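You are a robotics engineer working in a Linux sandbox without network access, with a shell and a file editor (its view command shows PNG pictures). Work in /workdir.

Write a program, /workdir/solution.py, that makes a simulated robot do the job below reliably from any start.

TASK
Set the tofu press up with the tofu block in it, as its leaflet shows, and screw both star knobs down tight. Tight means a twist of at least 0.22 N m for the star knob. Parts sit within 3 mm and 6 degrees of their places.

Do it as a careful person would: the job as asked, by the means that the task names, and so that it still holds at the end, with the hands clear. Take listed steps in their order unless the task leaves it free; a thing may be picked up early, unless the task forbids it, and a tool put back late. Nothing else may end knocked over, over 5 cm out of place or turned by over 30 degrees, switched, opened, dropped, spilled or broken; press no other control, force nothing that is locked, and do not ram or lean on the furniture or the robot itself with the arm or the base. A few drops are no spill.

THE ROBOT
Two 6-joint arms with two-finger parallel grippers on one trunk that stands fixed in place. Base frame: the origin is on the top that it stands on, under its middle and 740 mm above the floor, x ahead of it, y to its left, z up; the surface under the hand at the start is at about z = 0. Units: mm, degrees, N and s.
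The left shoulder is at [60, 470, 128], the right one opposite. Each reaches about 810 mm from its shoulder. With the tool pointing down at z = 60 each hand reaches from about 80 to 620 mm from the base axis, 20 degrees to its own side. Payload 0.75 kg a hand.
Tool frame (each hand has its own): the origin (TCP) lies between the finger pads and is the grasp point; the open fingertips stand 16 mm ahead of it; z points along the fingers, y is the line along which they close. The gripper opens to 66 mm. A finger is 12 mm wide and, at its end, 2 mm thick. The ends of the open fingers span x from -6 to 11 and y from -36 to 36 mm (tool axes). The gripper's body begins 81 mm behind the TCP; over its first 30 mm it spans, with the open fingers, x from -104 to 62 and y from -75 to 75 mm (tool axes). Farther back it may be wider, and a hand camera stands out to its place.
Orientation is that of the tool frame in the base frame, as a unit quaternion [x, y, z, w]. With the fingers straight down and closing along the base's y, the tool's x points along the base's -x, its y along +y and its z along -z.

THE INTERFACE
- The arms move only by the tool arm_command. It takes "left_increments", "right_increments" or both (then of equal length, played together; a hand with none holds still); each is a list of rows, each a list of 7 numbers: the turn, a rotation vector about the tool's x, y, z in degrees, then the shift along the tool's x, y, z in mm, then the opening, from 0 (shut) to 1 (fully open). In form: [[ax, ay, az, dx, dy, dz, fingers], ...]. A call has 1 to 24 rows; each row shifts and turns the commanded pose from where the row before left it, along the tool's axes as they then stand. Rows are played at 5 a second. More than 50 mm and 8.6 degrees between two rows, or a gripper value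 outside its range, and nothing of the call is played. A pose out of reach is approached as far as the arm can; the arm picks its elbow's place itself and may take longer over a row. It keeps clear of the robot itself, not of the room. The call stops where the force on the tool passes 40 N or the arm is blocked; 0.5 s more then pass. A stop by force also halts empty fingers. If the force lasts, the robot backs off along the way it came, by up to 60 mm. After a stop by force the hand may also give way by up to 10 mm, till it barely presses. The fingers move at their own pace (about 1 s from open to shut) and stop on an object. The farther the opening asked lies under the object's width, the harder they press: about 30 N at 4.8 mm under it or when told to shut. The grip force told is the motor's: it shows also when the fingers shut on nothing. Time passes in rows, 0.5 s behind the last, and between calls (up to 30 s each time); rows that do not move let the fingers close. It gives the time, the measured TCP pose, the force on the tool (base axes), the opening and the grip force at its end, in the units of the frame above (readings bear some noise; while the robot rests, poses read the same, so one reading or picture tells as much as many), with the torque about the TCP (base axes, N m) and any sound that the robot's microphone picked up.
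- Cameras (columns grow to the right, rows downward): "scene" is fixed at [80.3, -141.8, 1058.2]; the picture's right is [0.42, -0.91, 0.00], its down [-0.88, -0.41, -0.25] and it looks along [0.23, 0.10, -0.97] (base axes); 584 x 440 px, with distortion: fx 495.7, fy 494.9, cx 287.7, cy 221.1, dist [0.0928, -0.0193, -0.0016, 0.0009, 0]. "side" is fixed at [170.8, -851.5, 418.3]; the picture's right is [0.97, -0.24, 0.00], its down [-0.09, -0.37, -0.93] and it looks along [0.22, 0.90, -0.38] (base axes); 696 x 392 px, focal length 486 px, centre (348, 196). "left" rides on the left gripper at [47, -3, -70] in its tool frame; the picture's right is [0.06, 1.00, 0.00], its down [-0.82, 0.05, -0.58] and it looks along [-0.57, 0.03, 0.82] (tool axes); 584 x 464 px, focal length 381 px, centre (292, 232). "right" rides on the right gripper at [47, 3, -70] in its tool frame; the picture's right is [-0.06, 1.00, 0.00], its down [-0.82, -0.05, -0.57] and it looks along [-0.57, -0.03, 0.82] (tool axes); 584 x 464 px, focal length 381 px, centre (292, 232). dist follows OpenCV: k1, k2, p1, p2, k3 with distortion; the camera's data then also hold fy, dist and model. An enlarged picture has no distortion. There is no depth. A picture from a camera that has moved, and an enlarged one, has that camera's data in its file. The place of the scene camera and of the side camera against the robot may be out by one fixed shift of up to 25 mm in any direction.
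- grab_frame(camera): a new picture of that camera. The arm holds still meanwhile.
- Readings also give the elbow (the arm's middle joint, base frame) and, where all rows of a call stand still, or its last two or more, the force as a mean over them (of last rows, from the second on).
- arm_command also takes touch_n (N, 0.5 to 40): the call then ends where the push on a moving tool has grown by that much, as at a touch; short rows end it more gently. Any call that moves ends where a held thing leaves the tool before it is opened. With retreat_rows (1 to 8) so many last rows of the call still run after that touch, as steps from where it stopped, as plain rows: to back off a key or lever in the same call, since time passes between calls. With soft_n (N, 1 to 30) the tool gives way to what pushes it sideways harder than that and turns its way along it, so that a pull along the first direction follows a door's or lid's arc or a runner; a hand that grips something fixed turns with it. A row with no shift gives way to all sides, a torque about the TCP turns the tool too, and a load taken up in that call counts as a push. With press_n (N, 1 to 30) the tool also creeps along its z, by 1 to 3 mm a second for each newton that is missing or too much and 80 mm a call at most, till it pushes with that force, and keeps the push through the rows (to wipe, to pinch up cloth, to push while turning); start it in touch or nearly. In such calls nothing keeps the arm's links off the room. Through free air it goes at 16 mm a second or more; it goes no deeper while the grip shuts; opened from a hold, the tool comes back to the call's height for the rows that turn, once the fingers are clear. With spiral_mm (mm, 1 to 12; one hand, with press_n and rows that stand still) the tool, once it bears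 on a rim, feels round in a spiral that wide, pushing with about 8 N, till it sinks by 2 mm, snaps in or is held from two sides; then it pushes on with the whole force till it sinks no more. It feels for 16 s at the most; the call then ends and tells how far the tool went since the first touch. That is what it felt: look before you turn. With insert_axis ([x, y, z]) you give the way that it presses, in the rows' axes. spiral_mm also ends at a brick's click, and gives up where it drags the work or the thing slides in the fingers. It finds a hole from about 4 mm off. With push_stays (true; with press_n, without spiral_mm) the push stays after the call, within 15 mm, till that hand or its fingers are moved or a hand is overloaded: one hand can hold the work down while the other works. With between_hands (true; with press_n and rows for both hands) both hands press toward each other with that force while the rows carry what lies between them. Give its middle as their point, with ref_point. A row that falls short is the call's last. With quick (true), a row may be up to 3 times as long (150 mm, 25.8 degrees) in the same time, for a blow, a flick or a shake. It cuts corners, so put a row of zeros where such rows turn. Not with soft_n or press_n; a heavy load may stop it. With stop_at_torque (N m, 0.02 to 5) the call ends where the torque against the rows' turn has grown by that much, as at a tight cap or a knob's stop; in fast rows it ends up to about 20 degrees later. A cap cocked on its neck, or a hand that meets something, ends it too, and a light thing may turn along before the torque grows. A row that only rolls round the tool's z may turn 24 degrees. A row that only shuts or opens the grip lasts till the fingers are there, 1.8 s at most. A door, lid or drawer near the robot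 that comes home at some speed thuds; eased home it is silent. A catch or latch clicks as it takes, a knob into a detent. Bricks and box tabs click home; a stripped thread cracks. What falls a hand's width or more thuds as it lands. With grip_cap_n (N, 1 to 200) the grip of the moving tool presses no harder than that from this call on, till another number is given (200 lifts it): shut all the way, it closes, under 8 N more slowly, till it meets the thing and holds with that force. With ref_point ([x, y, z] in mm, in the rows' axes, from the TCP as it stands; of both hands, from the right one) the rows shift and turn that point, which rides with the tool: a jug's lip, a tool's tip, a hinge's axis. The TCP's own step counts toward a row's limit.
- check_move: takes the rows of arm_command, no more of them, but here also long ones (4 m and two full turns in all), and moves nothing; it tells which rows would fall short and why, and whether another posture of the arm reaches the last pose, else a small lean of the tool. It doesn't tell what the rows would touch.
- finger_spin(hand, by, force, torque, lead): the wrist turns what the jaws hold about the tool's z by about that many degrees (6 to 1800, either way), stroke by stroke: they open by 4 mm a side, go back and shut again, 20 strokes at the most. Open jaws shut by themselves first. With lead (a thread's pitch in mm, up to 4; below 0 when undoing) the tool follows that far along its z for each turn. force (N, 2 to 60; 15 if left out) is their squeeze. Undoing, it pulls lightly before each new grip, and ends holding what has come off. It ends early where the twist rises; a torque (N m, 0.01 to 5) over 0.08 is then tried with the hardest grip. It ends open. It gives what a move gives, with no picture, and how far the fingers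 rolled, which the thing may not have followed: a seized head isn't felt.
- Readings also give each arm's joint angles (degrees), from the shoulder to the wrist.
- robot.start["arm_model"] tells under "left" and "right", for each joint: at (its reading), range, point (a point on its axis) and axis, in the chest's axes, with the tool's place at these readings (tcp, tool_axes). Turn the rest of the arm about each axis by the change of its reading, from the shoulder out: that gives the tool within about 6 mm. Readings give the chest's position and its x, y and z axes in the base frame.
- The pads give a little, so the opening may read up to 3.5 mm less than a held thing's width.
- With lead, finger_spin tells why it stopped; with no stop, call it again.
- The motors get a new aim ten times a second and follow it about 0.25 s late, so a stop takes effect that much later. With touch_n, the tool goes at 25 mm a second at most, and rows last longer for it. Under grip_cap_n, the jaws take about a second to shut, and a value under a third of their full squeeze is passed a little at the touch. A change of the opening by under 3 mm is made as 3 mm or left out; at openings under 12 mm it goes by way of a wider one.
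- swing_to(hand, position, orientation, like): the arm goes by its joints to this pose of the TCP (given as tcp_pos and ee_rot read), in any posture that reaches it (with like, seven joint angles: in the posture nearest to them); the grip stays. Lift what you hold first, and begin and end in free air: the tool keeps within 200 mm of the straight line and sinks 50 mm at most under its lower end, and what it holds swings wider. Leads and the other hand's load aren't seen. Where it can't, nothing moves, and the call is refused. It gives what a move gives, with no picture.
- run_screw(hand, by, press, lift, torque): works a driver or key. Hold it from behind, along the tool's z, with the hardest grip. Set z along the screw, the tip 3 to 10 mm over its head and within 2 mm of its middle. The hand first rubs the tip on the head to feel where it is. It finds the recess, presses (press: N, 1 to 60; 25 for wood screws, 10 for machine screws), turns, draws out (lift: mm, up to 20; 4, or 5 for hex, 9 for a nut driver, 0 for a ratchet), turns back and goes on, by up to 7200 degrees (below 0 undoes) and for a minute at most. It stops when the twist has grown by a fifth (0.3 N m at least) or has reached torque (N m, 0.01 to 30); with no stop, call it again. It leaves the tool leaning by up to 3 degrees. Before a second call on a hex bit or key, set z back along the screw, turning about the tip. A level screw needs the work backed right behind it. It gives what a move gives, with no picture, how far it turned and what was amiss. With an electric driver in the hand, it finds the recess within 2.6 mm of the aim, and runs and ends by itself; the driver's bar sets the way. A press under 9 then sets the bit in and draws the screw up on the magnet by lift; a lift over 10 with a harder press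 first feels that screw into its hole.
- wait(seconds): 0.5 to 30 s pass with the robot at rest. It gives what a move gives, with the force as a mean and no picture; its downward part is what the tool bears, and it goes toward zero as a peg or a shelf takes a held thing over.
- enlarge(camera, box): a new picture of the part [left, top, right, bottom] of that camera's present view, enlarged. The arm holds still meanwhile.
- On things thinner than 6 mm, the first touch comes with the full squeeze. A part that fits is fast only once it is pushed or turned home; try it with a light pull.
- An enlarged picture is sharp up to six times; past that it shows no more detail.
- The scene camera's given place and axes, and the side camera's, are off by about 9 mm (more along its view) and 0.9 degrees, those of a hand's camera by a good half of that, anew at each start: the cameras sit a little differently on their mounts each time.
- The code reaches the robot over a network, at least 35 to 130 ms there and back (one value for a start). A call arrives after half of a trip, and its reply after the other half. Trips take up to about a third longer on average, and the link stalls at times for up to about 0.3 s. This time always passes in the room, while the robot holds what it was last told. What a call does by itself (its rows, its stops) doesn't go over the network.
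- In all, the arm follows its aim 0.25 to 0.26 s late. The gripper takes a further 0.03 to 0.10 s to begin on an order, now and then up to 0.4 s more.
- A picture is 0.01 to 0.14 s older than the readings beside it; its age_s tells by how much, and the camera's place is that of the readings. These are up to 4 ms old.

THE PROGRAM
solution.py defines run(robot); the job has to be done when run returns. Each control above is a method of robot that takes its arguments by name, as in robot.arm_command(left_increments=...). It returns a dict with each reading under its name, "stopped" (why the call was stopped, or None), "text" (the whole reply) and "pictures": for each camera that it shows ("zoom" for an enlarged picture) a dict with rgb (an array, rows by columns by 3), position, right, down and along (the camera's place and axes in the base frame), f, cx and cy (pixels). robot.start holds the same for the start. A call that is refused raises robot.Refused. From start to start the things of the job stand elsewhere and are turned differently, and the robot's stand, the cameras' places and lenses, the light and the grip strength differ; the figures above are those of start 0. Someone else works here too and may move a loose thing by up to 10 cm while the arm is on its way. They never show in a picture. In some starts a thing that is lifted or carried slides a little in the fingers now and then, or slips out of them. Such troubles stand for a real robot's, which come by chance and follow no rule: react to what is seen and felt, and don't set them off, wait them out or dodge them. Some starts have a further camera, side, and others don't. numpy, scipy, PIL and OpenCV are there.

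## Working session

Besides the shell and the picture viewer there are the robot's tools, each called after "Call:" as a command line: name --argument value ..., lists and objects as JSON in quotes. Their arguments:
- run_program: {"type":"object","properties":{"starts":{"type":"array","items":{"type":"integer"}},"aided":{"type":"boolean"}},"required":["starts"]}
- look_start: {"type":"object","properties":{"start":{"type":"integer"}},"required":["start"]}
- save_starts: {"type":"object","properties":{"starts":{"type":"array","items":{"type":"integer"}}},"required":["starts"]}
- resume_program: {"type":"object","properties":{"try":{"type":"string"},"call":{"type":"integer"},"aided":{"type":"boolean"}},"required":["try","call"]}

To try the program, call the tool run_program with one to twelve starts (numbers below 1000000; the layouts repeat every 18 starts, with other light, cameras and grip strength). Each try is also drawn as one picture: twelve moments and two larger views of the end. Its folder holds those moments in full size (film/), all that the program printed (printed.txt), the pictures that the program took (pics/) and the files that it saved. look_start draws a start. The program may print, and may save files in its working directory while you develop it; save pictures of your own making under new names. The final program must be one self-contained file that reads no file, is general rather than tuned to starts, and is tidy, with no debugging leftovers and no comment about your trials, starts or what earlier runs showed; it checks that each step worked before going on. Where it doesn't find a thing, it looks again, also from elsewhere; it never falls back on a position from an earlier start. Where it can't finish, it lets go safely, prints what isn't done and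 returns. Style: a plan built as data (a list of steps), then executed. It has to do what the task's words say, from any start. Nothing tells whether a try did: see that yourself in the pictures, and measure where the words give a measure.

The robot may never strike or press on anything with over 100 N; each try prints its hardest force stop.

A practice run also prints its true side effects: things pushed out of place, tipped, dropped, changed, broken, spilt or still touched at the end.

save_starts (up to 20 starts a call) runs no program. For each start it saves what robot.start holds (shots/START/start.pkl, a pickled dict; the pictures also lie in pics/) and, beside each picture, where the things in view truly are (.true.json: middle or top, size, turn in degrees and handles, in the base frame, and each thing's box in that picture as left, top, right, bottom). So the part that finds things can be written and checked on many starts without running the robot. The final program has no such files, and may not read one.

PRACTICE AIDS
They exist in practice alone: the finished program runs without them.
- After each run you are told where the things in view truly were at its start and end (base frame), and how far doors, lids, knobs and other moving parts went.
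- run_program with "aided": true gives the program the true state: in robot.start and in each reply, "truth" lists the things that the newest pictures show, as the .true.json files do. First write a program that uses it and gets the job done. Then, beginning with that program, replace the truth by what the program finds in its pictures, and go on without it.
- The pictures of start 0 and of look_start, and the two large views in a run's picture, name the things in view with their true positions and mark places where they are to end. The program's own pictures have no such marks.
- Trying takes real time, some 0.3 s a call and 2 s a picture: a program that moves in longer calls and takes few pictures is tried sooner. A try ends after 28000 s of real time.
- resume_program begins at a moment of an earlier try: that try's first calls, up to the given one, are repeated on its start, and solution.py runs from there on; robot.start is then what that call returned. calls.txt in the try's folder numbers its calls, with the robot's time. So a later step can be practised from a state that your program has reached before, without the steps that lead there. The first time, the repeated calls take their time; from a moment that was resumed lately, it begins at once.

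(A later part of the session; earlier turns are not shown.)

```bash
cd /workdir; sed -n 1,520p solution.py
```

```text
"""Sets up the tofu press with the tofu block in it and screws both star knobs tight.

Shapes of the parts are matched to the edges in the pictures, and one Kalman filter learns from these matches where
the parts are and how far the arms and the cameras stand off their readings. The job itself is PLAN, at the end of
the file: each step checks its own result and is done again, after a fresh look round, where it did not work.

Lengths are in mm, forces in N and angles in radians unless they are multiplied by DEG. A pose is a 4 x 4 matrix.
"""
import contextlib
import functools
import itertools
from collections import Counter, namedtuple

import cv2
import numpy as np
from scipy.spatial import ConvexHull
from scipy.spatial.transform import Rotation

X, Y, Z = np.eye(3)
DEG = np.pi / 180


# ---------------------------------------------------------------- geometry

def unit(v):
    v = np.asarray(v, float)
    return v / np.maximum(np.linalg.norm(v, axis=-1, keepdims=True), 1e-9)


def norm(v):
    return float(np.linalg.norm(v))


def turn(vector):
    """Rotation matrix of a rotation vector in radians."""
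    return Rotation.from_rotvec(vector).as_matrix()


def turn_of(matrix):
    return Rotation.from_matrix(matrix).as_rotvec()


def frame(rot=None, pos=(0, 0, 0)):
    out = np.eye(4)
    if rot is not None:
        out[:3, :3] = rot
    out[:3, 3] = pos
    return out


def flat(x, y, yaw=0.0, z=0.0):
    return frame(turn(Z * yaw), (x, y, z))


def inverse(pose):
    return frame(pose[:3, :3].T, -pose[:3, :3].T @ pose[:3, 3])


def apply(pose, points):
    return np.asarray(points, float) @ pose[:3, :3].T + pose[:3, 3]


def moved(pose, step):
    """The pose turned about its own origin by step[:3] and shifted by step[3:], in world axes."""
    return frame(turn(step[:3]) @ pose[:3, :3], pose[:3, 3] + step[3:])


def step_between(start, end):
    return np.r_[turn_of(end[:3, :3] @ start[:3, :3].T), end[:3, 3] - start[:3, 3]]


def shifted(pose, shift):
    return frame(pose[:3, :3], pose[:3, 3] + shift)


def turned_about(pose, vector, point):
    rot = turn(vector)
    return frame(rot, point - rot @ point) @ pose


def lever(arm):
    """Carries a step (turn, shift) from one point of a rigid thing to the point that lies arm farther."""
    out = np.eye(6)
    out[3:, :3] = np.cross(np.eye(3), arm).T
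    return out


def yaw_of(pose):
    return float(np.arctan2(pose[1, 0], pose[0, 0]))


def tilt_of(pose):
    return float(np.arccos(np.clip(pose[2, 2], -1, 1)))


def wrap(angle, period=2 * np.pi):
    return (angle + period / 2) % period - period / 2


def heading(angle):
    return np.array([np.cos(angle), np.sin(angle), 0.0])


def bearing(start, end):
    return float(np.arctan2(end[1] - start[1], end[0] - start[0]))


def pointing_down(facing, lean=0.0):
    """Axes of a tool whose camera looks toward the heading facing, and whose fingers lean that way."""
    return turn(Z * facing) @ np.diag([-1.0, 1, -1]) @ turn(-Y * lean)


def spread(tilt, yaw, across, height):
    """Covariance of a pose from its standard deviations in degrees and mm."""
    return np.diag(np.square([tilt * DEG, tilt * DEG, yaw * DEG, across, across, height]) + 1e-12)


def cheapest(options, default=None):
    return min(options, key=lambda option: option[0], default=default)


# ---------------------------------------------------------------- shapes

ANY, WOOD, GREEN, BRIGHT, DARK = range(5)


class Shape:
    """A rigid thing as points along its rounded edges, and as convex solids that hide and block."""

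    def __init__(self):
        self.rows = np.zeros((0, 16))
        self.solids, self.corners = [], np.zeros((0, 3))

    def cloud(self):
        """Points on the surface, about 5 mm apart along the edges, for finding clearances."""
        points = np.vstack([self.rows[:, :3] + self.rows[:, 12:13] * unit(self.rows[:, 6:9] + self.rows[:, 9:12]),
                            self.corners])
        return points[np.unique(np.round(points / 5), axis=0, return_index=True)[1]]

    def bounds(self):
        return self.cloud.min(0), self.cloud.max(0)

    def looks(self):
        return sorted(set(self.rows[:, 13]) - {ANY})

    def edge(self, points, tangent, face_a, face_b, radius, look, spacing, crease=True):
        rows = np.zeros((len(points), 16))
        rows[:, 0:3], rows[:, 3:6], rows[:, 6:9], rows[:, 9:12] = points, tangent, face_a, face_b
        rows[:, 12:] = radius, look, spacing, crease
        self.rows = np.vstack([self.rows, rows])

    def line(self, start, end, face_a, face_b, radius, look, crease=True, spacing=1.5, weight=1.0):
        start, end = np.asarray(start, float), np.asarray(end, float)
        count = int(norm(end - start) / spacing)
        if count:
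            along = (np.arange(count)[:, None] + 0.5) / count
            self.edge(start + along * (end - start), unit(end - start), face_a, face_b, radius, look,
                      spacing * weight, crease)

    def rim(self, points, normals, z, up, radius, look, spacing, crease=True):
        """A level edge along an outline; up is 1 where the level face looks up, -1 where it looks down."""
        self.edge(points - radius * normals + Z * (z - up * radius), np.cross(Z, normals), Z * up, normals,
                  radius, look, spacing, crease)

    def block(self, size, z0, z1, corner=0.0, bevel=0.0, at=(0, 0), look=ANY, edges="tbv", hollow=False, solid=True):
        """An upright block with rounded corners; edges picks its top, bottom and vertical ones."""
        half = np.array([size[0] / 2 - corner, size[1] / 2 - corner, 0])
        middle = np.array([at[0], at[1], 0.0])
        spacing = 1.5 if half.any() else 0.6
        points, normals = [], []
        for k in range(4):
            out, onward = heading(k * np.pi / 2), heading((k + 1) * np.pi / 2)
            pivot = middle + half * (out + onward)
            length = 2 * abs(half @ onward)
            for s in np.arange(2.0, length - 1.9, spacing):
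                points.append(pivot + corner * out - s * onward)
                normals.append(out)
            count = int(corner * np.pi / 2 / spacing) if corner > 2.5 else 0
            for a in (k + (np.arange(count) + 0.5) / max(count, 1)) * np.pi / 2:
                points.append(pivot + corner * heading(a))
                normals.append(heading(a))
            if "v" in edges:
                self.line(pivot + Z * (z0 + bevel + 0.5), pivot + Z * (z1 - bevel - 0.5), out, onward, corner, look,
                          crease=corner < 2.5, spacing=spacing)
        points, normals = np.array(points), np.array(normals) * (-1 if hollow else 1)
        if "t" in edges:
            self.rim(points, normals, z1, 1, bevel, look, spacing)
        if "b" in edges:
            self.rim(points, normals, z0, -1, bevel, look, spacing)
        if solid and not hollow:
            self.solid(size, z0, z1, corner, 0.3 * bevel + 0.15, at)

    def lathe(self, profile, at=(0, 0), look=ANY, spacing=0.5):
        """A turned surface through (radius, z) points, listed with the material on the left."""
        profile, middle = np.array(profile, float), np.array([at[0], at[1], 0.0])
        faces = unit(np.diff(profile, axis=0))[:, ::-1] * [1, -1]
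        for (radius, z), before, after in zip(profile[1:-1], faces[:-1], faces[1:]):
            count = int(2 * np.pi * radius / spacing)
            out = np.array([heading(a) for a in np.arange(count) * 2 * np.pi / count])
            self.edge(middle + radius * out + z * Z, np.cross(Z, out), before[0] * out + before[1] * Z,
                      after[0] * out + after[1] * Z, 0, look, spacing)
        for (radius, z0), (_, z1), face in zip(profile[:-1], profile[1:], faces):
            for k in range(4 if face[0] > 0.999 else 0):
                self.line(middle + Z * (z0 + 0.3), middle + Z * (z1 - 0.3), heading(k * np.pi / 2),
                          heading((k + 1) * np.pi / 2), radius, look, crease=False, spacing=spacing)

    def solid(self, size, z0, z1, corner=0.0, inset=0.15, at=(0, 0)):
        count = 4 if corner < 0.3 else 8 if corner < 0.4 * min(size) else 24
        sides = np.array([heading(a) for a in np.arange(count) * 2 * np.pi / count])
        reach = np.abs(sides[:, :2]) @ (np.array(size) / 2 - corner) + corner + sides[:, :2] @ np.array(at, float)
        self.solids.append((np.vstack([sides, Z, -Z]), np.r_[reach, z1, -z0] - inset))

    def hull(self, points):
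        planes = np.unique(ConvexHull(points).equations.round(4), axis=0)
        self.solids.append((planes[:, :3], -planes[:, 3]))
        self.corners = np.vstack([self.corners, points])

    def box(self, xs, ys, zs):
        self.hull(list(itertools.product(xs, ys, zs)))

    def distance(self, points, within):
        """A lower bound of the least distance from the points, or within where that is less."""
        low, high = self.bounds
        points = points[np.all((points > low - within - 3) & (points < high + within + 3), axis=1)]
        if not len(points):
            return within
        return min([within] + [float((points @ normals.T - reach).max(1).min()) for normals, reach in self.solids])


def hidden(points, eye, solids):
    """Which of the points cannot be seen from eye; all are given in the solids' frame."""
    out = np.zeros(len(points), bool)
    rays = eye - points
    for normals, reach in solids:
        room = reach - points @ normals.T
        rate = rays @ normals.T
        rate[np.abs(rate) < 1e-9] = 1e-9
        when = room / rate
        out |= np.where(rate < 0, when, 0).max(1).clip(0.002) < np.where(rate > 0, when, 1).min(1).clip(None, 1)
    return out


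def clearance(body, other, within=30.0):
    there = inverse(other.pose) @ body.pose
    return min(other.shape.distance(apply(there, body.shape.cloud), within),
               body.shape.distance(apply(inverse(there), other.shape.cloud), within))


# ---------------------------------------------------------------- fitting shapes to pictures

class Body:
    """A shape at a pose."""

    def __init__(self, shape, pose):
        self.shape, self.pose = shape, pose


def camera_pose(picture):
    axes = np.column_stack([picture["right"], picture["down"], picture["along"]])
    left, _, right = np.linalg.svd(axes)
    return frame(left @ right, picture["position"])


def table_tint(rgb):
    """Colour of the nearly grey pixels, which are mostly table, scaled to a mean of one."""
    pixels = rgb[::4, ::4].reshape(-1, 3).astype(np.float32)
    level = pixels.mean(1)
    grey = (level > 70) & (level < 215) & (np.ptp(pixels, axis=1) < 0.33 * level)
    if grey.sum() < 50:
        return np.ones(3, np.float32)
    return np.median(pixels[grey] / level[grey, None], axis=0)


class Lens:
    """How a camera, which is anything with a pose, maps the room to pixels."""

    def __init__(self, eye, f, centre, size):
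        self.eye, self.f, self.centre, self.size = eye, f, centre, size

    def project(self, points):
        local = apply(inverse(self.eye.pose), points)
        return self.f * local[..., :2] / np.maximum(local[..., 2:], 1.0) + self.centre

    def rays(self, pixels):
        flat_rays = (np.asarray(pixels, float) - self.centre) / self.f
        return np.concatenate([flat_rays, np.ones_like(flat_rays[..., :1])], -1) @ self.eye.pose[:3, :3].T

    def on_level(self, pixels, z):
        rays, origin = self.rays(pixels), self.eye.pose[:3, 3]
        return origin + rays * (z - origin[2]) / np.minimum(rays[..., 2:], -1e-3)

    def inside(self, pixels, margin=0.0):
        return np.all((pixels >= margin) & (pixels <= self.size - 1 - margin), axis=-1)


class View(Lens):
    """A picture without distortion, white balanced, and the camera that took it."""

    def __init__(self, picture, eye):
        rgb = np.ascontiguousarray(picture["rgb"])
        super().__init__(eye, float(picture["f"]), np.array([picture["cx"], picture["cy"]], float) - 0.5,
                         np.array(rgb.shape[1::-1]))
        if picture.get("dist") is not None and np.any(picture["dist"]):
            cx, cy = self.centre
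            lens = np.array([[self.f, 0, cx], [0, picture.get("fy", self.f), cy], [0, 0, 1]])
            rgb = cv2.undistort(rgb, lens, np.array(picture["dist"], float), None,
                                np.array([[self.f, 0, cx], [0, self.f, cy], [0, 0, 1]]))
        self.tint = table_tint(rgb)
        self.rgb = rgb.astype(np.float32) / self.tint.astype(np.float32)
        red, green, blue = cv2.split(self.rgb)
        self.grey = (red + green + blue) / 3
        self.channels = cv2.merge([self.grey, 0.7 * (red - blue), 0.9 * (green - (red + blue) / 2)])
        self.smooth = cv2.GaussianBlur(self.channels, (0, 0), 0.8)
        self.cache = {}

    def mask(self, look):
        """How much each pixel looks like a material, from 0 to 1."""
        if look not in self.cache:
            red, green, blue = cv2.split(cv2.GaussianBlur(self.rgb, (0, 0), 0.8))
            grey = (red + green + blue) / 3
            if look == WOOD:
                value = np.minimum(((red - blue) / (grey + 20) - 0.3) / 0.2, (red - green) / (grey + 20) / 0.1)
            elif look == GREEN:
                value = ((green - np.maximum(red, blue)) / (grey + 20) - 0.1) / 0.15
            elif look == BRIGHT:
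                value = (np.minimum(green, blue * 1.2) - 90) / 140
            else:
                value = (105 - np.maximum(np.maximum(red, green), blue)) / 45
            self.cache[look] = value.clip(0, 1)
        return self.cache[look]

    def response(self, look, blur):
        """For 16 outward directions, how near each pixel lies to such an edge; also the maps' pixel size."""
        if (look, blur) not in self.cache:
            cell = max(1, int(blur / 1.5))
            angles = np.arange(16) * np.pi / 8

            def shrink(image):
                return cv2.GaussianBlur(image, (0, 0), blur)[::cell, ::cell]

            if look == ANY:
                smooth = cv2.GaussianBlur(self.channels, (0, 0), 1.2)
                gx, gy = (cv2.Sobel(smooth, cv2.CV_32F, 1 - k, k, scale=1 / 8) for k in (0, 1))
                xx, yy, xy = (gx * gx).sum(2), (gy * gy).sum(2), (gx * gy).sum(2)
                weight = 1 / (xx + yy + 16) * np.sqrt(blur / 2 + 0.5)
                cos, sin = shrink((xx - yy) * weight), shrink(2 * xy * weight)
                maps = [cos * np.cos(2 * a) + sin * np.sin(2 * a) for a in angles]
            else:
                smooth = shrink(self.mask(look)) * (2.5 * blur / cell)
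                gx, gy = (cv2.Sobel(smooth, cv2.CV_32F, 1 - k, k, scale=1 / 8) for k in (0, 1))
                maps = [-gx * np.cos(a) - gy * np.sin(a) for a in angles]
            maps = np.pad(np.array(maps, np.float32).clip(0, 1), ((0, 0), (1, 1), (1, 1)), constant_values=0.1)
            self.cache[look, blur] = maps, cell
        return self.cache[look, blur]


class Outline:
    """The edge points of a body that a view should show, with their pixels and how these move with the body."""

    def __init__(self, view, body, others=(), pitch=6.0):
        rows, eye = body.shape.rows, apply(inverse(body.pose), view.eye.pose[:3, 3])
        sight = eye - rows[:, 0:3]
        distance = np.linalg.norm(sight, axis=1)
        sight = sight / distance[:, None]
        facing_a, facing_b = (sight * rows[:, 6:9]).sum(1), (sight * rows[:, 9:12]).sum(1)
        border = facing_a * facing_b < 0
        crease = (facing_a > 0.12) & (facing_b > 0.12) & (rows[:, 15] > 0)
        across = np.cross(rows[:, 3:6], sight)
        share = (rows[:, 14] * np.linalg.norm(across, axis=1) * view.f / distance / pitch).clip(0, 1)
        share *= border | crease
        keep = np.diff(np.floor(np.r_[0.5, np.cumsum(share) + 0.5])) > 0
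        rows, border, across = rows[keep], border[keep], unit(across[keep])
        middle = unit(rows[:, 6:9] + rows[:, 9:12])
        across *= np.where((across * middle).sum(1) < 0, -1, 1)[:, None]
        local = rows[:, 0:3] + rows[:, 12:13] * np.where(border[:, None], across, middle)
        points = apply(body.pose, local)
        pixels = view.project(points)
        keep = view.inside(pixels, 4) & (apply(inverse(view.eye.pose), points)[:, 2] > 20)
        for other in (body, *others):
            back = inverse(other.pose)
            keep[keep] = ~hidden(apply(back, points[keep]), apply(back, view.eye.pose[:3, 3]), other.shape.solids)
        self.view, self.body = view, body
        self.points, self.pixels, self.rows = points[keep], pixels[keep], rows[keep]
        self.border = border[keep]
        self.looks = np.where(self.border, self.rows[:, 13], ANY).astype(int)
        for other in others:
            alike, back = np.flatnonzero(np.isin(self.looks, other.shape.looks)), inverse(other.pose)
            if len(alike):
                beyond = 2 * apply(body.pose, (local - 2 * across)[keep][alike]) - view.eye.pose[:3, 3]
                backed = hidden(apply(back, beyond), apply(back, view.eye.pose[:3, 3]), other.shape.solids)
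                self.looks[alike[backed]] = ANY
        seen = apply(inverse(view.eye.pose), self.points)
        gain = np.zeros((len(seen), 2, 3))
        gain[:, 0, 0] = gain[:, 1, 1] = 1
        gain[:, :, 2] = -seen[:, :2] / seen[:, 2:]
        self.gain = (gain * (view.f / seen[:, 2])[:, None, None]) @ view.eye.pose[:3, :3].T
        tangent, outward = (np.einsum("nij,nj->ni", self.gain, v @ body.pose[:3, :3].T)
                            for v in (self.rows[:, 3:6], across[keep]))
        self.tangents = unit(tangent)
        self.normals = self.tangents[:, ::-1] * [1, -1]
        self.normals *= np.where((self.normals * outward).sum(1) < 0, -1, 1)[:, None]

    def __len__(self):
        return len(self.points)

    def motion(self):
        """Pixel shift of each point for a small step of the body."""
        arm = (self.points - self.body.pose[:3, 3])[:, None, :]
        return np.concatenate([np.cross(arm, self.gain), self.gain], axis=2)

    def blur(self, reach, known):
        """How many mm a point that lies reach from the body's origin would stay uncertain after a fit.

        Along the known direction, the body's place is had from elsewhere.
        """
        jacobian = np.einsum("ni,nij->nj", self.normals, self.motion()) / ([reach] * 3 + [1] * 3)
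        jacobian = np.vstack([jacobian / 2, np.eye(6) / 5, np.r_[0, 0, 0, 4 * known]])
        return float(np.sqrt(np.trace(np.linalg.inv(jacobian.T @ jacobian))))

    def measure(self, reach):
        """Finds up to four edges across each point: their offsets in pixels and their strengths."""
        span = max(reach, 9) + 2
        steps = np.arange(-span, span + 1, dtype=np.float32)
        spots = [((self.pixels + side * self.tangents)[:, None] + steps[:, None] * self.normals[:, None])
                 .astype(np.float32) for side in (0.0, -2.0, 2.0)]
        profile = sum(cv2.remap(self.view.smooth, s, None, cv2.INTER_CUBIC, borderMode=cv2.BORDER_REPLICATE)
                      for s in spots) / 3
        slope = np.linalg.norm(profile[:, 2:] - profile[:, :-2], axis=2) / 2
        grain = 2.0 + 2.5 * np.percentile(slope, 35, axis=1, keepdims=True).clip(0, 3)
        before, here, after = slope[:, :-2], slope[:, 1:-1], slope[:, 2:]
        peaks = np.where((here > before) & (here >= after) & (np.abs(steps[2:-2]) <= reach), here, 0)
        strengths = peaks ** 2 / (peaks ** 2 + grain ** 2) * np.sqrt(peaks / (here.max(1, keepdims=True) + 1e-6))
        self.telling = np.zeros(len(self), bool)
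        for look in {WOOD, GREEN, DARK} & set(self.looks):
            material = cv2.remap(self.view.mask(look), spots[0], None, cv2.INTER_LINEAR,
                                 borderMode=cv2.BORDER_REPLICATE)
            drop = (material[:, :-4] - material[:, 4:]).clip(0, 0.6) / 0.6
            telling = (self.looks == look) & (drop.max(1) > 0.6)
            strengths[telling] = (drop * (0.3 + strengths) * (peaks > 0))[telling].clip(0, 1)
            self.telling |= telling
        best = np.argsort(-strengths, axis=1)[:, :4]
        bend = np.minimum(before - 2 * here + after, -1e-6)
        self.offsets = np.take_along_axis(steps[2:-2] + (0.5 * (before - after) / bend).clip(-0.5, 0.5), best, 1)
        self.strengths = np.take_along_axis(strengths, best, 1)

    def agreement(self, within=1.5):
        """For each point, whether the picture has an edge there."""
        self.measure(int(within) + 2)
        return ((np.abs(self.offsets) < within) & (self.strengths > 0.2)).any(1)


def search(body, views, others, cov, blurs, seed=0):
    """Moves the body, by about as much as cov allows, to where its outlines best meet the pictures' edges."""
    random = np.random.default_rng(seed)
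    start, information = body.pose, np.linalg.inv(cov)
    for blur in blurs:
        outlines = [o for o in (Outline(view, body, others, 8) for view in views) if len(o)]
        count = sum(map(len, outlines))
        if count < 8:
            return
        thin = count // 200 + 1
        groups = []
        for o in outlines:
            bins = np.round(np.arctan2(o.normals[:, 1], o.normals[:, 0]) * 8 / np.pi).astype(int) % 16
            jacobian = o.motion()
            for look in {ANY, *o.looks}:
                pick = np.flatnonzero((o.looks == look) | (look == ANY))[::thin]
                maps, cell = o.view.response(look, blur)
                weight = min(1.0, 4 / blur) if look == ANY else 1.0
                groups.append((maps, bins[pick, None], o.pixels[pick] / cell + 1.5, jacobian[pick] / cell, weight))
        total = sum(len(g[1]) * g[4] for g in groups)
        mean, so_far = np.zeros(6), step_between(start, body.pose)
        for _ in range(5):
            steps = random.standard_normal((600, 6)) @ np.linalg.cholesky(cov + 1e-14 * np.eye(6)).T + mean
            steps[0] = mean
            scores = -0.003 * (((steps + so_far) @ information) * (steps + so_far)).sum(1)
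            for maps, bins, pixels, jacobian, weight in groups:
                spots = (pixels[:, :, None] + jacobian @ steps.T).astype(np.int32)
                scores += maps[bins, spots[:, 1].clip(0, maps.shape[1] - 1),
                               spots[:, 0].clip(0, maps.shape[2] - 1)].sum(0) * weight / total
            elite = steps[np.argsort(-scores)[:30]]
            mean = elite[:10].mean(0)
            cov = 0.15 * cov + 1.2 * (elite - mean).T @ (elite - mean) / len(elite)
        body.pose = moved(body.pose, mean)
        cov = 2 * cov + 0.004 * np.linalg.inv(information)


def refine(body, views, others, expected, cov, widths):
    """Fits the body to the edges near its outlines and gives the covariance that is left."""
    normal = prior = np.linalg.inv(cov)
    for width in widths:
        outlines = [o for o in (Outline(view, body, others) for view in views) if len(o)]
        if not outlines:
            break
        for o in outlines:
            o.measure(int(2.5 * width) + 1)
        jacobian = np.vstack([np.einsum("ni,nij->nj", o.normals, o.motion()) for o in outlines])
        offsets, strengths = np.vstack([o.offsets for o in outlines]), np.vstack([o.strengths for o in outlines])
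        trust = np.concatenate([np.where(o.telling, 1.0, np.where(o.border, 1.0, 0.4) * min(1.0, 1.5 / width))
                                for o in outlines])[:, None] / np.clip(width, 2, 3) ** 2
        pull, step = prior @ step_between(body.pose, expected), np.zeros(6)
        for _ in range(6):
            likely = strengths * np.exp(-0.5 * ((offsets - (jacobian @ step)[:, None]) / width) ** 2)
            weights = likely / (likely.sum(1, keepdims=True) + 0.15) * trust
            normal = prior + jacobian.T @ (jacobian * weights.sum(1)[:, None])
            step = np.linalg.solve(normal, pull + jacobian.T @ (weights * offsets).sum(1))
        body.pose = moved(body.pose, step)
    return np.linalg.inv(normal)


def support(body, views, others):
    """The share of the outline points that lie on an edge, and how many points there are."""
    outlines = [Outline(view, body, others) for view in views]
    hits = np.concatenate([np.zeros(0, bool)] + [o.agreement() for o in outlines if len(o)])
    return (float(hits.mean()) if len(hits) else 0.0), len(hits)
```

```bash
cd /workdir; sed -n 520,1080p solution.py
```

```text
class Fit:
    """The best match of a shape to the views, given where it is expected and how surely; near narrows the search."""

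    def __init__(self, shape, expected, cov, views, others=(), tries=2, near=None):
        self.expected, self.prior, near = expected, cov, cov if near is None else near
        self.pose, self.cov, self.share, self.count, self.surprise = expected, cov, 0.0, 0, 0.0
        outlines = [o for o in (Outline(view, Body(shape, expected), others, 12) for view in views) if len(o)]
        if not outlines:
            return
        motion = np.vstack([o.motion() for o in outlines])
        best = -np.inf

        def doubt(spread_of_pose):
            return np.sqrt(np.einsum("nij,jk,nik->n", motion, spread_of_pose, motion).mean() / 2)

        scopes = ([None] * int(min(doubt(cov), doubt(near)) < 12) + [cov] * int(doubt(cov) < 0.8 * doubt(near))
                  + [near] * tries)
        for seed, scope in enumerate(scopes):
            body = Body(shape, expected)
            if scope is not None:
                blurs = [blur for blur in (24, 12, 6) if doubt(scope) > 0.9 * blur] + [3]
                search(body, views, others, 2 * scope, blurs[seed == len(scopes) - 1:] or blurs, seed)
            fitted = refine(body, views, others, expected, cov, (4, 2.5, 1.5, 1.0))
            share, count = support(body, views, others)
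            step = step_between(expected, body.pose)
            surprise = float(step @ np.linalg.solve(cov, step))
            merit = share * count / (count + 15) - 0.003 * surprise
            if merit > best:
                best, self.pose, self.cov = merit, body.pose, fitted
                self.share, self.count, self.surprise = share, count, surprise
            if self.share > 0.8 and self.surprise < 15:
                break


def sightings(view, look, level, outline, angles, cell, area, count):
    """Poses at which a level outline of this look shows best in the view, as (score, pose), the best first."""
    border = np.array(list(itertools.product((0, view.size[0]), (0, view.size[1]))))
    corners = view.on_level(border, level)[:, :2]
    low, high = np.maximum(corners.min(0), area[0]), np.minimum(corners.max(0), area[1])
    if np.any(high - low < 20 * cell):
        return []
    xs, ys = np.meshgrid(*(np.arange(a, b, cell) for a, b in zip(low, high)))
    pixels = view.project(np.dstack([xs, ys, np.full_like(xs, level)])).astype(np.float32)
    material = 1 - np.log(view.grey.clip(0) + 25) / 2 if look == ANY else view.mask(look)
    chart = cv2.remap(material.astype(np.float32), pixels, None, cv2.INTER_LINEAR, borderMode=cv2.BORDER_REPLICATE)
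    chart = cv2.GaussianBlur(chart, (0, 0), 1.1)
    slopes = [cv2.Sobel(chart, cv2.CV_32F, 1 - k, k, scale=1 / 8) for k in (0, 1)]
    weight = view.inside(pixels, 3) / np.sqrt(slopes[0] ** 2 + slopes[1] ** 2 + 0.035 ** 2)
    slopes = [(slope * weight).astype(np.float32) for slope in slopes]
    points, normals = outline
    half = int(np.linalg.norm(points, axis=1).max() / cell) + 2
    best, best_angle = np.full(chart.shape, -1.0), np.zeros(chart.shape)
    for angle in angles:
        rot = turn(Z * angle)[:2, :2]
        spots = np.round(points @ rot.T / cell).astype(int) + half
        score = 0
        for slope, inward in zip(slopes, -rot @ normals.T):
            kernel = np.zeros((2 * half + 1, 2 * half + 1), np.float32)
            np.add.at(kernel, (spots[:, 1], spots[:, 0]), inward / len(points))
            score = score + cv2.filter2D(slope, -1, kernel, borderType=cv2.BORDER_CONSTANT)
        best_angle[score > best] = angle
        best = np.maximum(best, score)
    found = []
    for _ in range(count):
        at = np.unravel_index(best.argmax(), best.shape)
        found.append((float(best[at]), flat(xs[at], ys[at], best_angle[at], level)))
        best[np.hypot(xs - xs[at], ys - ys[at]) < 18] = -1
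    return found


def oblong(length, width):
    """Points along the sides of a rectangle, with their outward normals."""
    sides = [((s, k * width / 2), (0, k)) for s in np.arange(2 - length / 2, length / 2 - 1) for k in (1, -1)]
    sides += [((k * length / 2, s), (k, 0)) for s in np.arange(2 - width / 2, width / 2 - 1) for k in (1, -1)]
    return np.array(sides, float).swapaxes(0, 1)


def circle(radius):
    normals = np.array([heading(a)[:2] for a in np.arange(48) * np.pi / 24])
    return radius * normals, normals


# ---------------------------------------------------------------- the parts of the press (mm)

BASE_TOP, ROD_AT, ROD_TOP = 20.0, 90.0, 132.5


def base_shape():
    shape = Shape()
    shape.block((224, 140), 7.8, BASE_TOP, corner=2, bevel=2, look=WOOD)
    shape.block((221.5, 137), 0, 7.8, corner=0.5, bevel=0.5, edges="b")
    shape.block((153, 117), BASE_TOP, BASE_TOP + 5, corner=0.4, bevel=0.4, edges="tb", solid=False)
    shape.block((143, 107), BASE_TOP, BASE_TOP + 5, bevel=0.4, edges="tb", hollow=True)
    for side in (1, -1):
        shape.solid((153, 5), BASE_TOP, BASE_TOP + 5, inset=0.3, at=(0, side * 56))
        shape.solid((5, 117), BASE_TOP, BASE_TOP + 5, inset=0.3, at=(side * 74, 0))
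        at = (side * ROD_AT, 0)
        shape.lathe([(3.9, BASE_TOP), (3.9, ROD_TOP - 0.9), (3.0, ROD_TOP), (0, ROD_TOP)], at)
        shape.solid((8, 8), BASE_TOP, ROD_TOP - 0.5, 4, 0.3, at)
    return shape


def pan_shape():
    shape = Shape()
    shape.block((140, 104), 0, 22, corner=8, bevel=0.8, look=BRIGHT, edges="t", solid=False)
    shape.block((140, 104), 0, 22, corner=8, bevel=4, look=BRIGHT, edges="bv", solid=False)
    shape.block((134, 98), 0, 22, corner=5, bevel=0.8, edges="t", hollow=True)
    shape.solid((140, 104), 0, 3, 8, 1.4)
    for side in (1, -1):
        shape.solid((128, 3), 2, 22, inset=0.5, at=(0, side * 50.5))
        shape.solid((3, 92), 2, 22, inset=0.5, at=(side * 68.5, 0))
    return shape


def grid_shape():
    shape = Shape()
    shape.block((128, 88), 0, 8, corner=0.8, bevel=0.8, look=GREEN)
    for side in (1, -1):
        shape.block((4.5, 32), 7, 38, corner=1.5, bevel=1.5, at=(side * 56.6, 0), look=GREEN, edges="tv")
        for gap in range(-3, 4):
            y = gap * 11.44 + side * 2.5
            shape.line((-53, y, 7.2), (53, y, 7.2), Z, -side * Y, 0.8, ANY, weight=0.3)
    return shape


def tofu_shape(width=56.0):
    shape = Shape()
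    shape.block((98, width), 0, 42, corner=2.4, bevel=2.4, look=BRIGHT)
    return shape


def board_shape():
    shape = Shape()
    shape.block((216, 80), 0, 14, look=WOOD)
    shape.block((80, 18), 13, 34, corner=2.5, bevel=2.5, edges="tv")
    for side in (1, -1):
        shape.lathe([(9, 14), (5, 14), (5, 0)], (side * ROD_AT, 0))
    return shape


def ring_shape(diameter, height):
    shape, outer = Shape(), diameter / 2
    shape.lathe([(4.5, 0), (outer - 0.6, 0), (outer, 0.6), (outer, height - 0.6), (outer - 0.6, height),
                 (5.1, height), (4.5, height - 0.6), (4.5, 0)])
    shape.solid((diameter, diameter), 0, height - 0.4, outer, 0.3)
    return shape


def knob_shape():
    shape, angles = Shape(), np.arange(240) * np.pi / 120
    outline = np.array([(17.85 + 2.15 * np.cos(5 * a)) * heading(a) for a in angles])
    normals = np.cross(unit(np.roll(outline, -1, 0) - np.roll(outline, 1, 0)), Z)
    shape.rim(outline, normals, 21.4, 1, 1.8, DARK, 0.5)
    shape.rim(outline, normals, 12, -1, 1.8, DARK, 0.5)
    shape.lathe([(0, 0), (9.85, 0), (9.85, 12)], look=DARK)
    shape.solid((31, 31), 12, 21.4, 15.5, 0.7)
    shape.solid((19.7, 19.7), 0, 12, 9.85, 0.3)
    for lobe in range(5):
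        shape.solid((12, 12), 12, 21.4, 6, 0.7, 14 * heading(lobe * 72 * DEG)[:2])
    return shape


def leaflet_shape():
    """The leaning leaflet; its origin is the middle of its lower edge and x points away from the robot."""
    shape, up = Shape(), unit([134, 0, 265])
    front = np.cross(up, Y)
    shape.line((0, -210, 1), (0, 210, 1), front, -up, 0, BRIGHT, spacing=6)
    for side in (1, -1):
        shape.line((0, side * 210, 0), (134, side * 210, 265), unit(front + side * Y * 0.1),
                   unit(side * Y * 0.1 - front), 0, BRIGHT, spacing=6)
    shape.hull([(x, y, z) for x, z in ((0, 0), (134, 267), (145, 267), (200, 0)) for y in (-212, 212)])
    return shape


def column_shape(*tiers):
    """A part of the robot's stand, from (diameter, height) pairs."""
    shape = Shape()
    for diameter, height in tiers:
        shape.block((diameter, diameter), 0, height, corner=diameter / 2, edges="t")
    return shape


Grip = namedtuple("Grip", "tip facing width cost cant")
Sign = namedtuple("Sign", "look level outline angles cell area", defaults=[((-80, -620), (740, 660))])
Kind = namedtuple("Kind", "name shape height round sign grips spare foot", defaults=((), 0, 0))


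def grips(tips, facings, width, cost=0.0, cants=(0,)):
    """Ways to grip: where the fingertips go, which way the camera faces, how wide the part is there.

    A cant tips the hand toward one finger; the part follows as the fingers shut.
    """
    return [Grip(np.array(tip, float), facing * DEG, width, cost, frame(turn(X * cant * DEG)))
            for tip, facing, cant in itertools.product(tips, facings, cants)]


AROUND = range(0, 360, 30)
HALF_TURN = np.arange(0, 180, 5) * DEG
LOWER_EDGE = np.array([((0, y), (-1, 0)) for y in range(-208, 209, 2)]
                      + [((x, k * 210), (0, k)) for x in range(2, 22) for k in (1, -1)], float).swapaxes(0, 1)
PAN_RIM = np.concatenate([oblong(132, 96), oblong(142, 106) * [[[1]], [[-1]]]], axis=1)
HOLE = Sign(ANY, 16, circle(4.5), [0.0], 1.2)

LEAFLET = Kind("leaflet", leaflet_shape(), 265, False,
               Sign(BRIGHT, 0, LOWER_EDGE, np.arange(-20, 21, 2) * DEG, 3, ((300, -450), (610, 550))))
BASE = Kind("base", base_shape(), ROD_TOP, False, Sign(WOOD, 15, oblong(226, 142), HALF_TURN, 3))
PAN = Kind("drip pan", pan_shape(), 22, False, Sign(ANY, 22, PAN_RIM, np.arange(0, 180, 3) * DEG, 2),
           grips([(-38, 50.5, 8.5), (-38, -50.5, 8.5)], [0], 3) + grips([(38, 50.5, 8.5), (38, -50.5, 8.5)], [180], 3)
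           + grips([(0, 50.5, 8.5), (0, -50.5, 8.5)], (0, 180), 3, 3.0), spare=22)
GRID = Kind("draining grid", grid_shape(), 38, False, Sign(GREEN, 7, oblong(129, 89), HALF_TURN, 3),
            grips([(56.6, 0, 19)], [180], 32) + grips([(-56.6, 0, 19)], [0], 32)
            + grips([(56.6, 0, 19)], [0], 32, 2.0) + grips([(-56.6, 0, 19)], [180], 32, 2.0)
            + grips([(56.6, 0, 21), (-56.6, 0, 21)], (90, 270), 4.5, 2.0)
            + grips([(56.6, 0, 27), (-56.6, 0, 27)], (90, 270), 4.5, 2.6), spare=20)
TOFU = Kind("tofu block", tofu_shape(), 42, False, Sign(BRIGHT, 44, oblong(98, 56), HALF_TURN, 3),
            grips([(0, 0, 15)], (0, 180), 56) + grips([(6, 0, 15), (-6, 0, 15)], (0, 180), 56, 1.5)
            + grips([(0, 0, 15)], (0, 180), 56, 1.5, (7, -7)), spare=10, foot=4)
BOARD = Kind("pressing board", board_shape(), 34, False, Sign(WOOD, 8, oblong(218, 83), HALF_TURN, 3),
             grips([(0, 0, 17)], (0, 180), 18) + grips([(15, 0, 17), (-15, 0, 17)], (0, 180), 18, 1.0), spare=22)
COLLAR = Kind("steel collar", ring_shape(30, 8), 8, True, HOLE._replace(level=8), grips([(0, 0, 1.0)], AROUND, 30), 16)
SLEEVE = Kind("spacer sleeve", ring_shape(20, 24), 24, True, HOLE._replace(level=24),
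              grips([(0, 0, 7)], AROUND, 20), 18)
KNOB = Kind("star knob", knob_shape(), 21.4, True, Sign(DARK, 17, circle(18.5), [0.0], 2),
            grips([(0, 0, 8)], range(0, 360, 36), 38.8), 16)
INVENTORY = [LEAFLET, BASE, BOARD, PAN, GRID, TOFU, KNOB, KNOB, COLLAR, COLLAR, SLEEVE, SLEEVE]


# ---------------------------------------------------------------- the gripper (tool frame, mm)

FULL_GAP, FINGERTIP = 66.0, 16.0


def finger_outline(gap):
    """The edges of both fingers that the hand's own camera sees against the room."""
    shape, eye = Shape(), np.array([47.0, 0, -70])
    edges = [((7.9, 2.8, 14.4), (16.0, 18.3, -24), X), ((-1.0, -0.07, 15.9), (5.0, 0.08, 16.2), Z),
             ((-2.85, 0.15, 14.4), (-16.2, 3.74, -24), -Y)]
    for side, (start, end, outward) in itertools.product((1, -1), edges):
        start, end = ((np.array(p) + Y * gap / 2) * [1, side, 1] for p in (start, end))
        sight = unit(eye - start)
        normal = unit(np.cross(end - start, sight))
        normal *= np.sign(normal @ (outward * [1, side, 1]))
        shape.line(start, end, unit(normal + sight), unit(normal - sight), 0, DARK, spacing=0.3)
    return shape


@functools.lru_cache(None)
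def finger_shape(gap, margin=0.0):
    shape = Shape()
    sections = ((FINGERTIP + margin, -3.5, 7.6, 2.2), (-24, -16.5, 17, 18.5), (-48, -27, 28, 23), (-78, -23, 23, 22))
    for side in (1, -1):
        shape.hull([(x, side * (y + gap / 2), z) for z, low, high, thick in sections
                    for x in (low - margin, high + margin) for y in (-margin, thick + margin)])
    return shape


@functools.lru_cache(None)
def hand_shape(gap):
    shape = Shape()
    shape.solids, shape.corners = list(finger_shape(gap).solids), finger_shape(gap).corners
    shape.box((-22, 22), (-76, 76), (-100, -76))
    shape.box((-32, 32), (-76, 76), (-104, -97))
    shape.box((20, 64), (-14, 14), (-97, -69))
    shape.box((-116, -20), (-23, 23), (-140, -94))
    shape.box((-36, 36), (-36, 36), (-235, -100))
    return shape


# ---------------------------------------------------------------- what is known, and how surely

class Belief:
    """One Kalman filter over the errors of the arms, the cameras and the parts, six numbers to a block."""

    SIZE = 6 * 21

    def __init__(self):
        self.cov, self.correctors = np.zeros((self.SIZE, self.SIZE)), []

    def claim(self, correct, cov):
        block = slice(6 * len(self.correctors), 6 * len(self.correctors) + 6)
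        self.correctors.append(correct)
        self.cov[block, block] = cov
        return block

    def loosen(self, block, cov, keep=1.0):
        self.cov[block] *= keep
        self.cov[:, block] *= keep
        self.cov[block, block] += cov

    def update(self, jacobian, fit):
        gain = self.cov @ jacobian.T @ np.linalg.inv(fit.prior)
        change = gain @ step_between(fit.expected, fit.pose)
        self.cov += np.diag((0.04 * change) ** 2) - gain @ (fit.prior - fit.cov) @ gain.T
        self.cov = (self.cov + self.cov.T) / 2
        for correct, step in zip(self.correctors, change.reshape(-1, 6)):
            correct(step)


class Node:
    """A part or a camera whose pose is estimated. It rides on its parent, where it has one."""

    def __init__(self, belief, local, cov, parent=None, shape=None):
        self.belief, self.local, self.parent, self.shape = belief, local, parent, shape
        self.block = belief.claim(self.correct, cov)

    @property
    def pose(self):
        return self.local if self.parent is None else self.parent.pose @ self.local

    def correct(self, step):
        self.local = moved(self.local, step)

    def parent_axes(self):
        return np.eye(6) if self.parent is None else np.kron(np.eye(2), self.parent.pose[:3, :3])

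    def jacobian(self, at):
        """How the errors turn this node and shift the point of it that lies at the given place."""
        out = np.zeros((6, Belief.SIZE)) if self.parent is None else self.parent.jacobian(at)
        out[:, self.block] += lever(at - self.pose[:3, 3]) @ self.parent_axes()
        return out

    def put(self, pose, cov, parent=None):
        """Forgets what was known and starts from this pose; cov is given in world axes."""
        self.parent = parent
        self.local = pose if parent is None else inverse(parent.pose) @ pose
        self.belief.loosen(self.block, self.parent_axes().T @ cov @ self.parent_axes(), keep=0)

    def loosen(self, cov):
        self.belief.loosen(self.block, self.parent_axes().T @ cov @ self.parent_axes())

    def fit(self, views, others=(), near=None):
        """Matches the shape to views that one camera took from one place."""
        eye, pose = views[0].eye, self.pose
        jacobian = self.jacobian(pose[:3, 3]) - eye.jacobian(pose[:3, 3])
        seen = np.vstack([Outline(view, self, others, 20).points for view in views])
        middle = seen.mean(0) if len(seen) else pose[:3, 3]
        sight = middle - eye.pose[:3, 3]
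        noise = spread(0.12, 0.12, 0.08, 0.08)
        noise[3:, 3:] += np.outer(sight, sight) * 0.003 ** 2
        carry = lever(pose[:3, 3] - middle)
        prior = jacobian @ self.belief.cov @ jacobian.T + carry @ noise @ carry.T
        fit = Fit(self.shape, pose, prior, views, others, near=near)
        fit.accept = lambda: self.belief.update(jacobian, fit)
        return fit


class Part(Node):
    """One of the things of the job; found says whether its pose is known at all, fallen that it may lie anyhow."""

    def __init__(self, belief, kind):
        super().__init__(belief, np.eye(4), np.zeros((6, 6)), shape=kind.shape)
        self.kind, self.name, self.found, self.fallen = kind, kind.name, False, False

    def outline_points(self):
        return apply(self.pose, self.shape.cloud)


class Posture:
    """Where an arm's joints lie when its tool has a given pose."""

    UPPER, FORE, HAND = 305.8, 300.0, 200.0

    def __init__(self, shoulder, tool):
        self.shoulder, self.tool = shoulder, tool
        along = tool[:3, 2]
        self.wrist = tool[:3, 3] - self.HAND * along
        line = self.wrist - shoulder
        self.span, self.bearing = norm(line), float(np.arctan2(line[1], line[0]))
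        sideways = heading(self.bearing + np.pi / 2)
        part = (self.UPPER ** 2 - self.FORE ** 2 + self.span ** 2) / (2 * self.span)
        rise = np.sqrt(max(self.UPPER ** 2 - part ** 2, 0))
        self.elbow = shoulder + (part * line + rise * np.cross(line, sideways)) / self.span
        fore = unit(self.wrist - self.elbow)
        hinge = unit(np.cross(fore, along))
        hinge = hinge if hinge @ sideways >= 0 else -hinge
        self.twist = float(np.arctan2(np.cross(sideways, hinge) @ fore, sideways @ hinge))
        self.pitch = float(np.arctan2(np.cross(fore, along) @ hinge, fore @ along))
        self.roll = float(np.arctan2(np.cross(hinge, tool[:3, 1]) @ along, hinge @ tool[:3, 1]))
        self.axes = np.array([Z, sideways, sideways, fore, hinge, along])
        self.points = np.array([shoulder, shoulder, self.elbow, self.wrist, self.wrist, self.wrist])

    def bent(self, angles):
        """The tool's pose with each joint turned by so much more."""
        pose = self.tool
        for vector, point in zip((self.axes * angles[:, None])[::-1], self.points[::-1]):
            pose = turned_about(pose, vector, point)
        return pose

    def jacobian(self, at):
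        return np.vstack([self.axes.T, np.cross(self.axes, at - self.points).T])

    def strain(self):
        """Under 1 where the joints have room to spare; grows toward their limits."""
        outward = (self.wrist - self.shoulder) @ heading(self.bearing)
        return max((self.span - 520) / 76, (260 - self.span) / 90, (170 - outward) / 90, abs(self.roll) / (165 * DEG),
                   abs(self.twist) / (80 * DEG), abs(self.pitch - 69 * DEG) / (52 * DEG),
                   abs(self.bearing) / (135 * DEG))

    def links(self):
        """Points along the upper arm and the forearm."""
        along = np.linspace(0, 1, 7)[:, None]
        return np.vstack([self.shoulder + along * (self.elbow - self.shoulder),
                          self.elbow + along * (self.wrist - self.elbow)])


class Arm:
    """An arm whose joints truly stand off their readings, by a fixed offset and a slack that changes as it moves."""

    OFFSET = np.diag(np.square([1.3, 1.0, 2.5, 2.5, 2.5, 2.5]) * DEG ** 2)
    SLACK = np.diag(np.square([0.07, 0.07, 0.1, 0.15, 0.2, 0.15]) * DEG ** 2)

    def __init__(self, belief, name, start):
        self.belief, self.name = belief, name
        self.side = 1 if name == "left" else -1
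        self.shoulder = np.array(start["chest position"], float) + start["arm_model"][name]["point"][1]
        self.offset, self.slack, self.read = np.zeros(6), np.zeros(6), None
        self.offset_block = belief.claim(lambda step: self.correct(step, 0), self.OFFSET)
        self.slack_block = belief.claim(lambda step: self.correct(0, step), self.SLACK)
        self.take_in(start)
        mount = inverse(self.read) @ camera_pose(start["pictures"][name])
        self.camera = Node(belief, mount, spread(0.45, 0.45, 4.5, 4.5), self)
        picture = start["pictures"][name]
        centre = np.array([picture["cx"], picture["cy"]])
        self.optics = (float(picture["f"]), centre, 2 * centre)
        self.fingers = Node(belief, np.eye(4), spread(0.3, 0.3, 0.5, 0.5), self, finger_outline(FULL_GAP))
        self.opening, self.held, self.grip, self.held_gap = FULL_GAP, None, None, 0.0

    def correct(self, offset, slack):
        self.offset, self.slack = self.offset + offset, self.slack + slack
        self.pose = Posture(self.shoulder, self.read).bent(self.offset + self.slack)
        self.posture = Posture(self.shoulder, self.pose)

    def jacobian(self, at):
        out = np.zeros((6, Belief.SIZE))
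        out[:, self.offset_block] = out[:, self.slack_block] = self.posture.jacobian(at)
        return out

    def take_in(self, reply):
        read = frame(Rotation.from_quat(reply[self.name + "_ee_rot"]).as_matrix(), reply[self.name + "_tcp_pos"])
        step = np.zeros(6) if self.read is None else step_between(self.read, read)
        keep = np.exp(-norm(step[3:]) / 350 - norm(step[:3]) / (80 * DEG))
        self.belief.loosen(self.slack_block, (1 - keep ** 2) * self.SLACK, keep)
        self.read, self.gap = read, float(reply[self.name + "_finger_gap"])
        self.force = np.array(reply[self.name + "_contact_force"], float)
        self.twist = float(np.array(reply[self.name + "_ft_torque"]) @ read[:3, 2])
        self.correct(0, (keep - 1) * self.slack)

    def release(self):
        """Ends the hold, and gives the part that was held."""
        part, self.held = self.held, None
        part.put(part.pose, spread(0.7, 1.5, 1.5, 1.0))
        part.shape = part.kind.shape
        return part

    def reading_for(self, pose):
        """What the tool reads when it truly has this pose."""
        return Posture(self.shoulder, pose).bent(-self.offset - self.slack)


# ---------------------------------------------------------------- moving and looking

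WALL_BEHIND_LEAFLET = 205.0
OWN_BERTH = 14.0  # mm; the robot keeps about this far from its own body
BEARING = 9.0  # N upward on the tool: clearly more than the joints' friction shows


class Setback(Exception):
    """A step did not work out and may be tried again; back_to is an earlier step that has to be done again first."""

    def __init__(self, words, back_to=None):
        super().__init__(words)
        self.back_to = back_to


class Rig:
    """The robot with its two arms and its cameras, and the things that stand in their way."""

    def __init__(self, robot):
        self.robot, self.belief = robot, Belief()
        self.arms = [Arm(self.belief, name, robot.start) for name in ("left", "right")]
        self.scene = Node(self.belief, camera_pose(robot.start["pictures"]["scene"]), spread(1.0, 1.0, 12, 14))
        self.inventory = [Part(self.belief, kind) for kind in INVENTORY]
        self.leaflet, self.base, self.board = self.inventory[:3]
        self.stand = None  # where the base stood at first
        self.fixtures = [Body(column_shape((108, 50), (84, 110)), np.eye(4)),
                         Body(column_shape((56, 700)), frame(turn(-Y * 17 * DEG), Z * 100))]
        self.fixtures += [Body(column_shape((216, 14), (166, 115), (140, 140)), flat(*arm.shoulder[:2]))
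                          for arm in self.arms]

    @property
    def parts(self):
        return [part for part in self.inventory if part.found and (self.base.found or part.parent is not self.base)]

    def other(self, arm):
        return self.arms[arm is self.arms[0]]

    def call(self, control, **arguments):
        try:
            reply = getattr(self.robot, control)(**arguments)
        except self.robot.Refused as refusal:
            raise Setback("the robot refused a move: " + str(refusal)) from refusal
        for arm in self.arms:
            arm.take_in(reply)
        return reply

    def check_holds(self, stopped):
        for arm in self.arms:
            told = arm.name + " hand): the held thing left" in stopped
            if arm.held and (told or arm.gap < max(0.8, arm.held_gap - 4)):
                part = arm.release()
                part.found, part.fallen = False, True
                raise Setback("the " + part.name + " slipped out of the fingers")

    def play(self, arm, rows, **options):
        for first in range(0, len(rows), 24):
            reply = self.call("arm_command", **{arm.name + "_increments": rows[first:first + 24]}, **options)
            self.check_holds(reply["stopped"] or "")
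            if reply["stopped"]:
                break
        return reply

    def row(self, arm, start=np.eye(4), end=np.eye(4)):
        step = inverse(start) @ end
        return [*map(float, turn_of(step[:3, :3]) / DEG), *map(float, step[:3, 3]), arm.opening / FULL_GAP]

    def follow(self, arm, poses, stride=35.0, **options):
        """Moves the tool through true poses, in rows of at most stride mm."""
        rows, last = [], arm.read
        for goal in map(arm.reading_for, poses):
            start, step = last, step_between(last, goal)
            count = int(max(norm(step[3:]) / stride, norm(step[:3]) / (8 * DEG))) + 1
            for k in range(1, count + 1):
                now = moved(start, step * k / count)
                rows.append(self.row(arm, last, now))
                last = now
        return self.play(arm, rows, **options)

    def settle(self, arm, goal, within=1.0, rounds=8):
        """Works off what sag and friction leave between the tool and its goal, unless the tool bears on something."""
        for gain in [1.0] + [0.7] * (rounds - 1):
            step = step_between(arm.pose, goal)
            if arm.force[2] > BEARING or (norm(step[3:5]) < within and abs(step[5]) < within + 1
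                                          and norm(step[:3]) < (0.3 + 0.4 * within) * DEG):
                break
            self.follow(arm, [moved(arm.pose, gain * step)], stride=10)

    def pressing(self, arm, force):
        """The options with which a call keeps pushing straight down."""
        return {"press_n": force, "insert_axis": [float(v) for v in -arm.pose[2, :3]]}

    def set_fingers(self, arm, gap, **options):
        arm.opening = float(np.clip(gap, 0, FULL_GAP))
        return self.play(arm, [self.row(arm)] * 3, **options)

    # ---- looking

    def view(self, camera, box=None):
        """A picture from the scene camera or from an arm's, whole or of a part of it."""
        name, eye = ("scene", camera) if camera is self.scene else (camera.name, camera.camera)
        if box is None:
```

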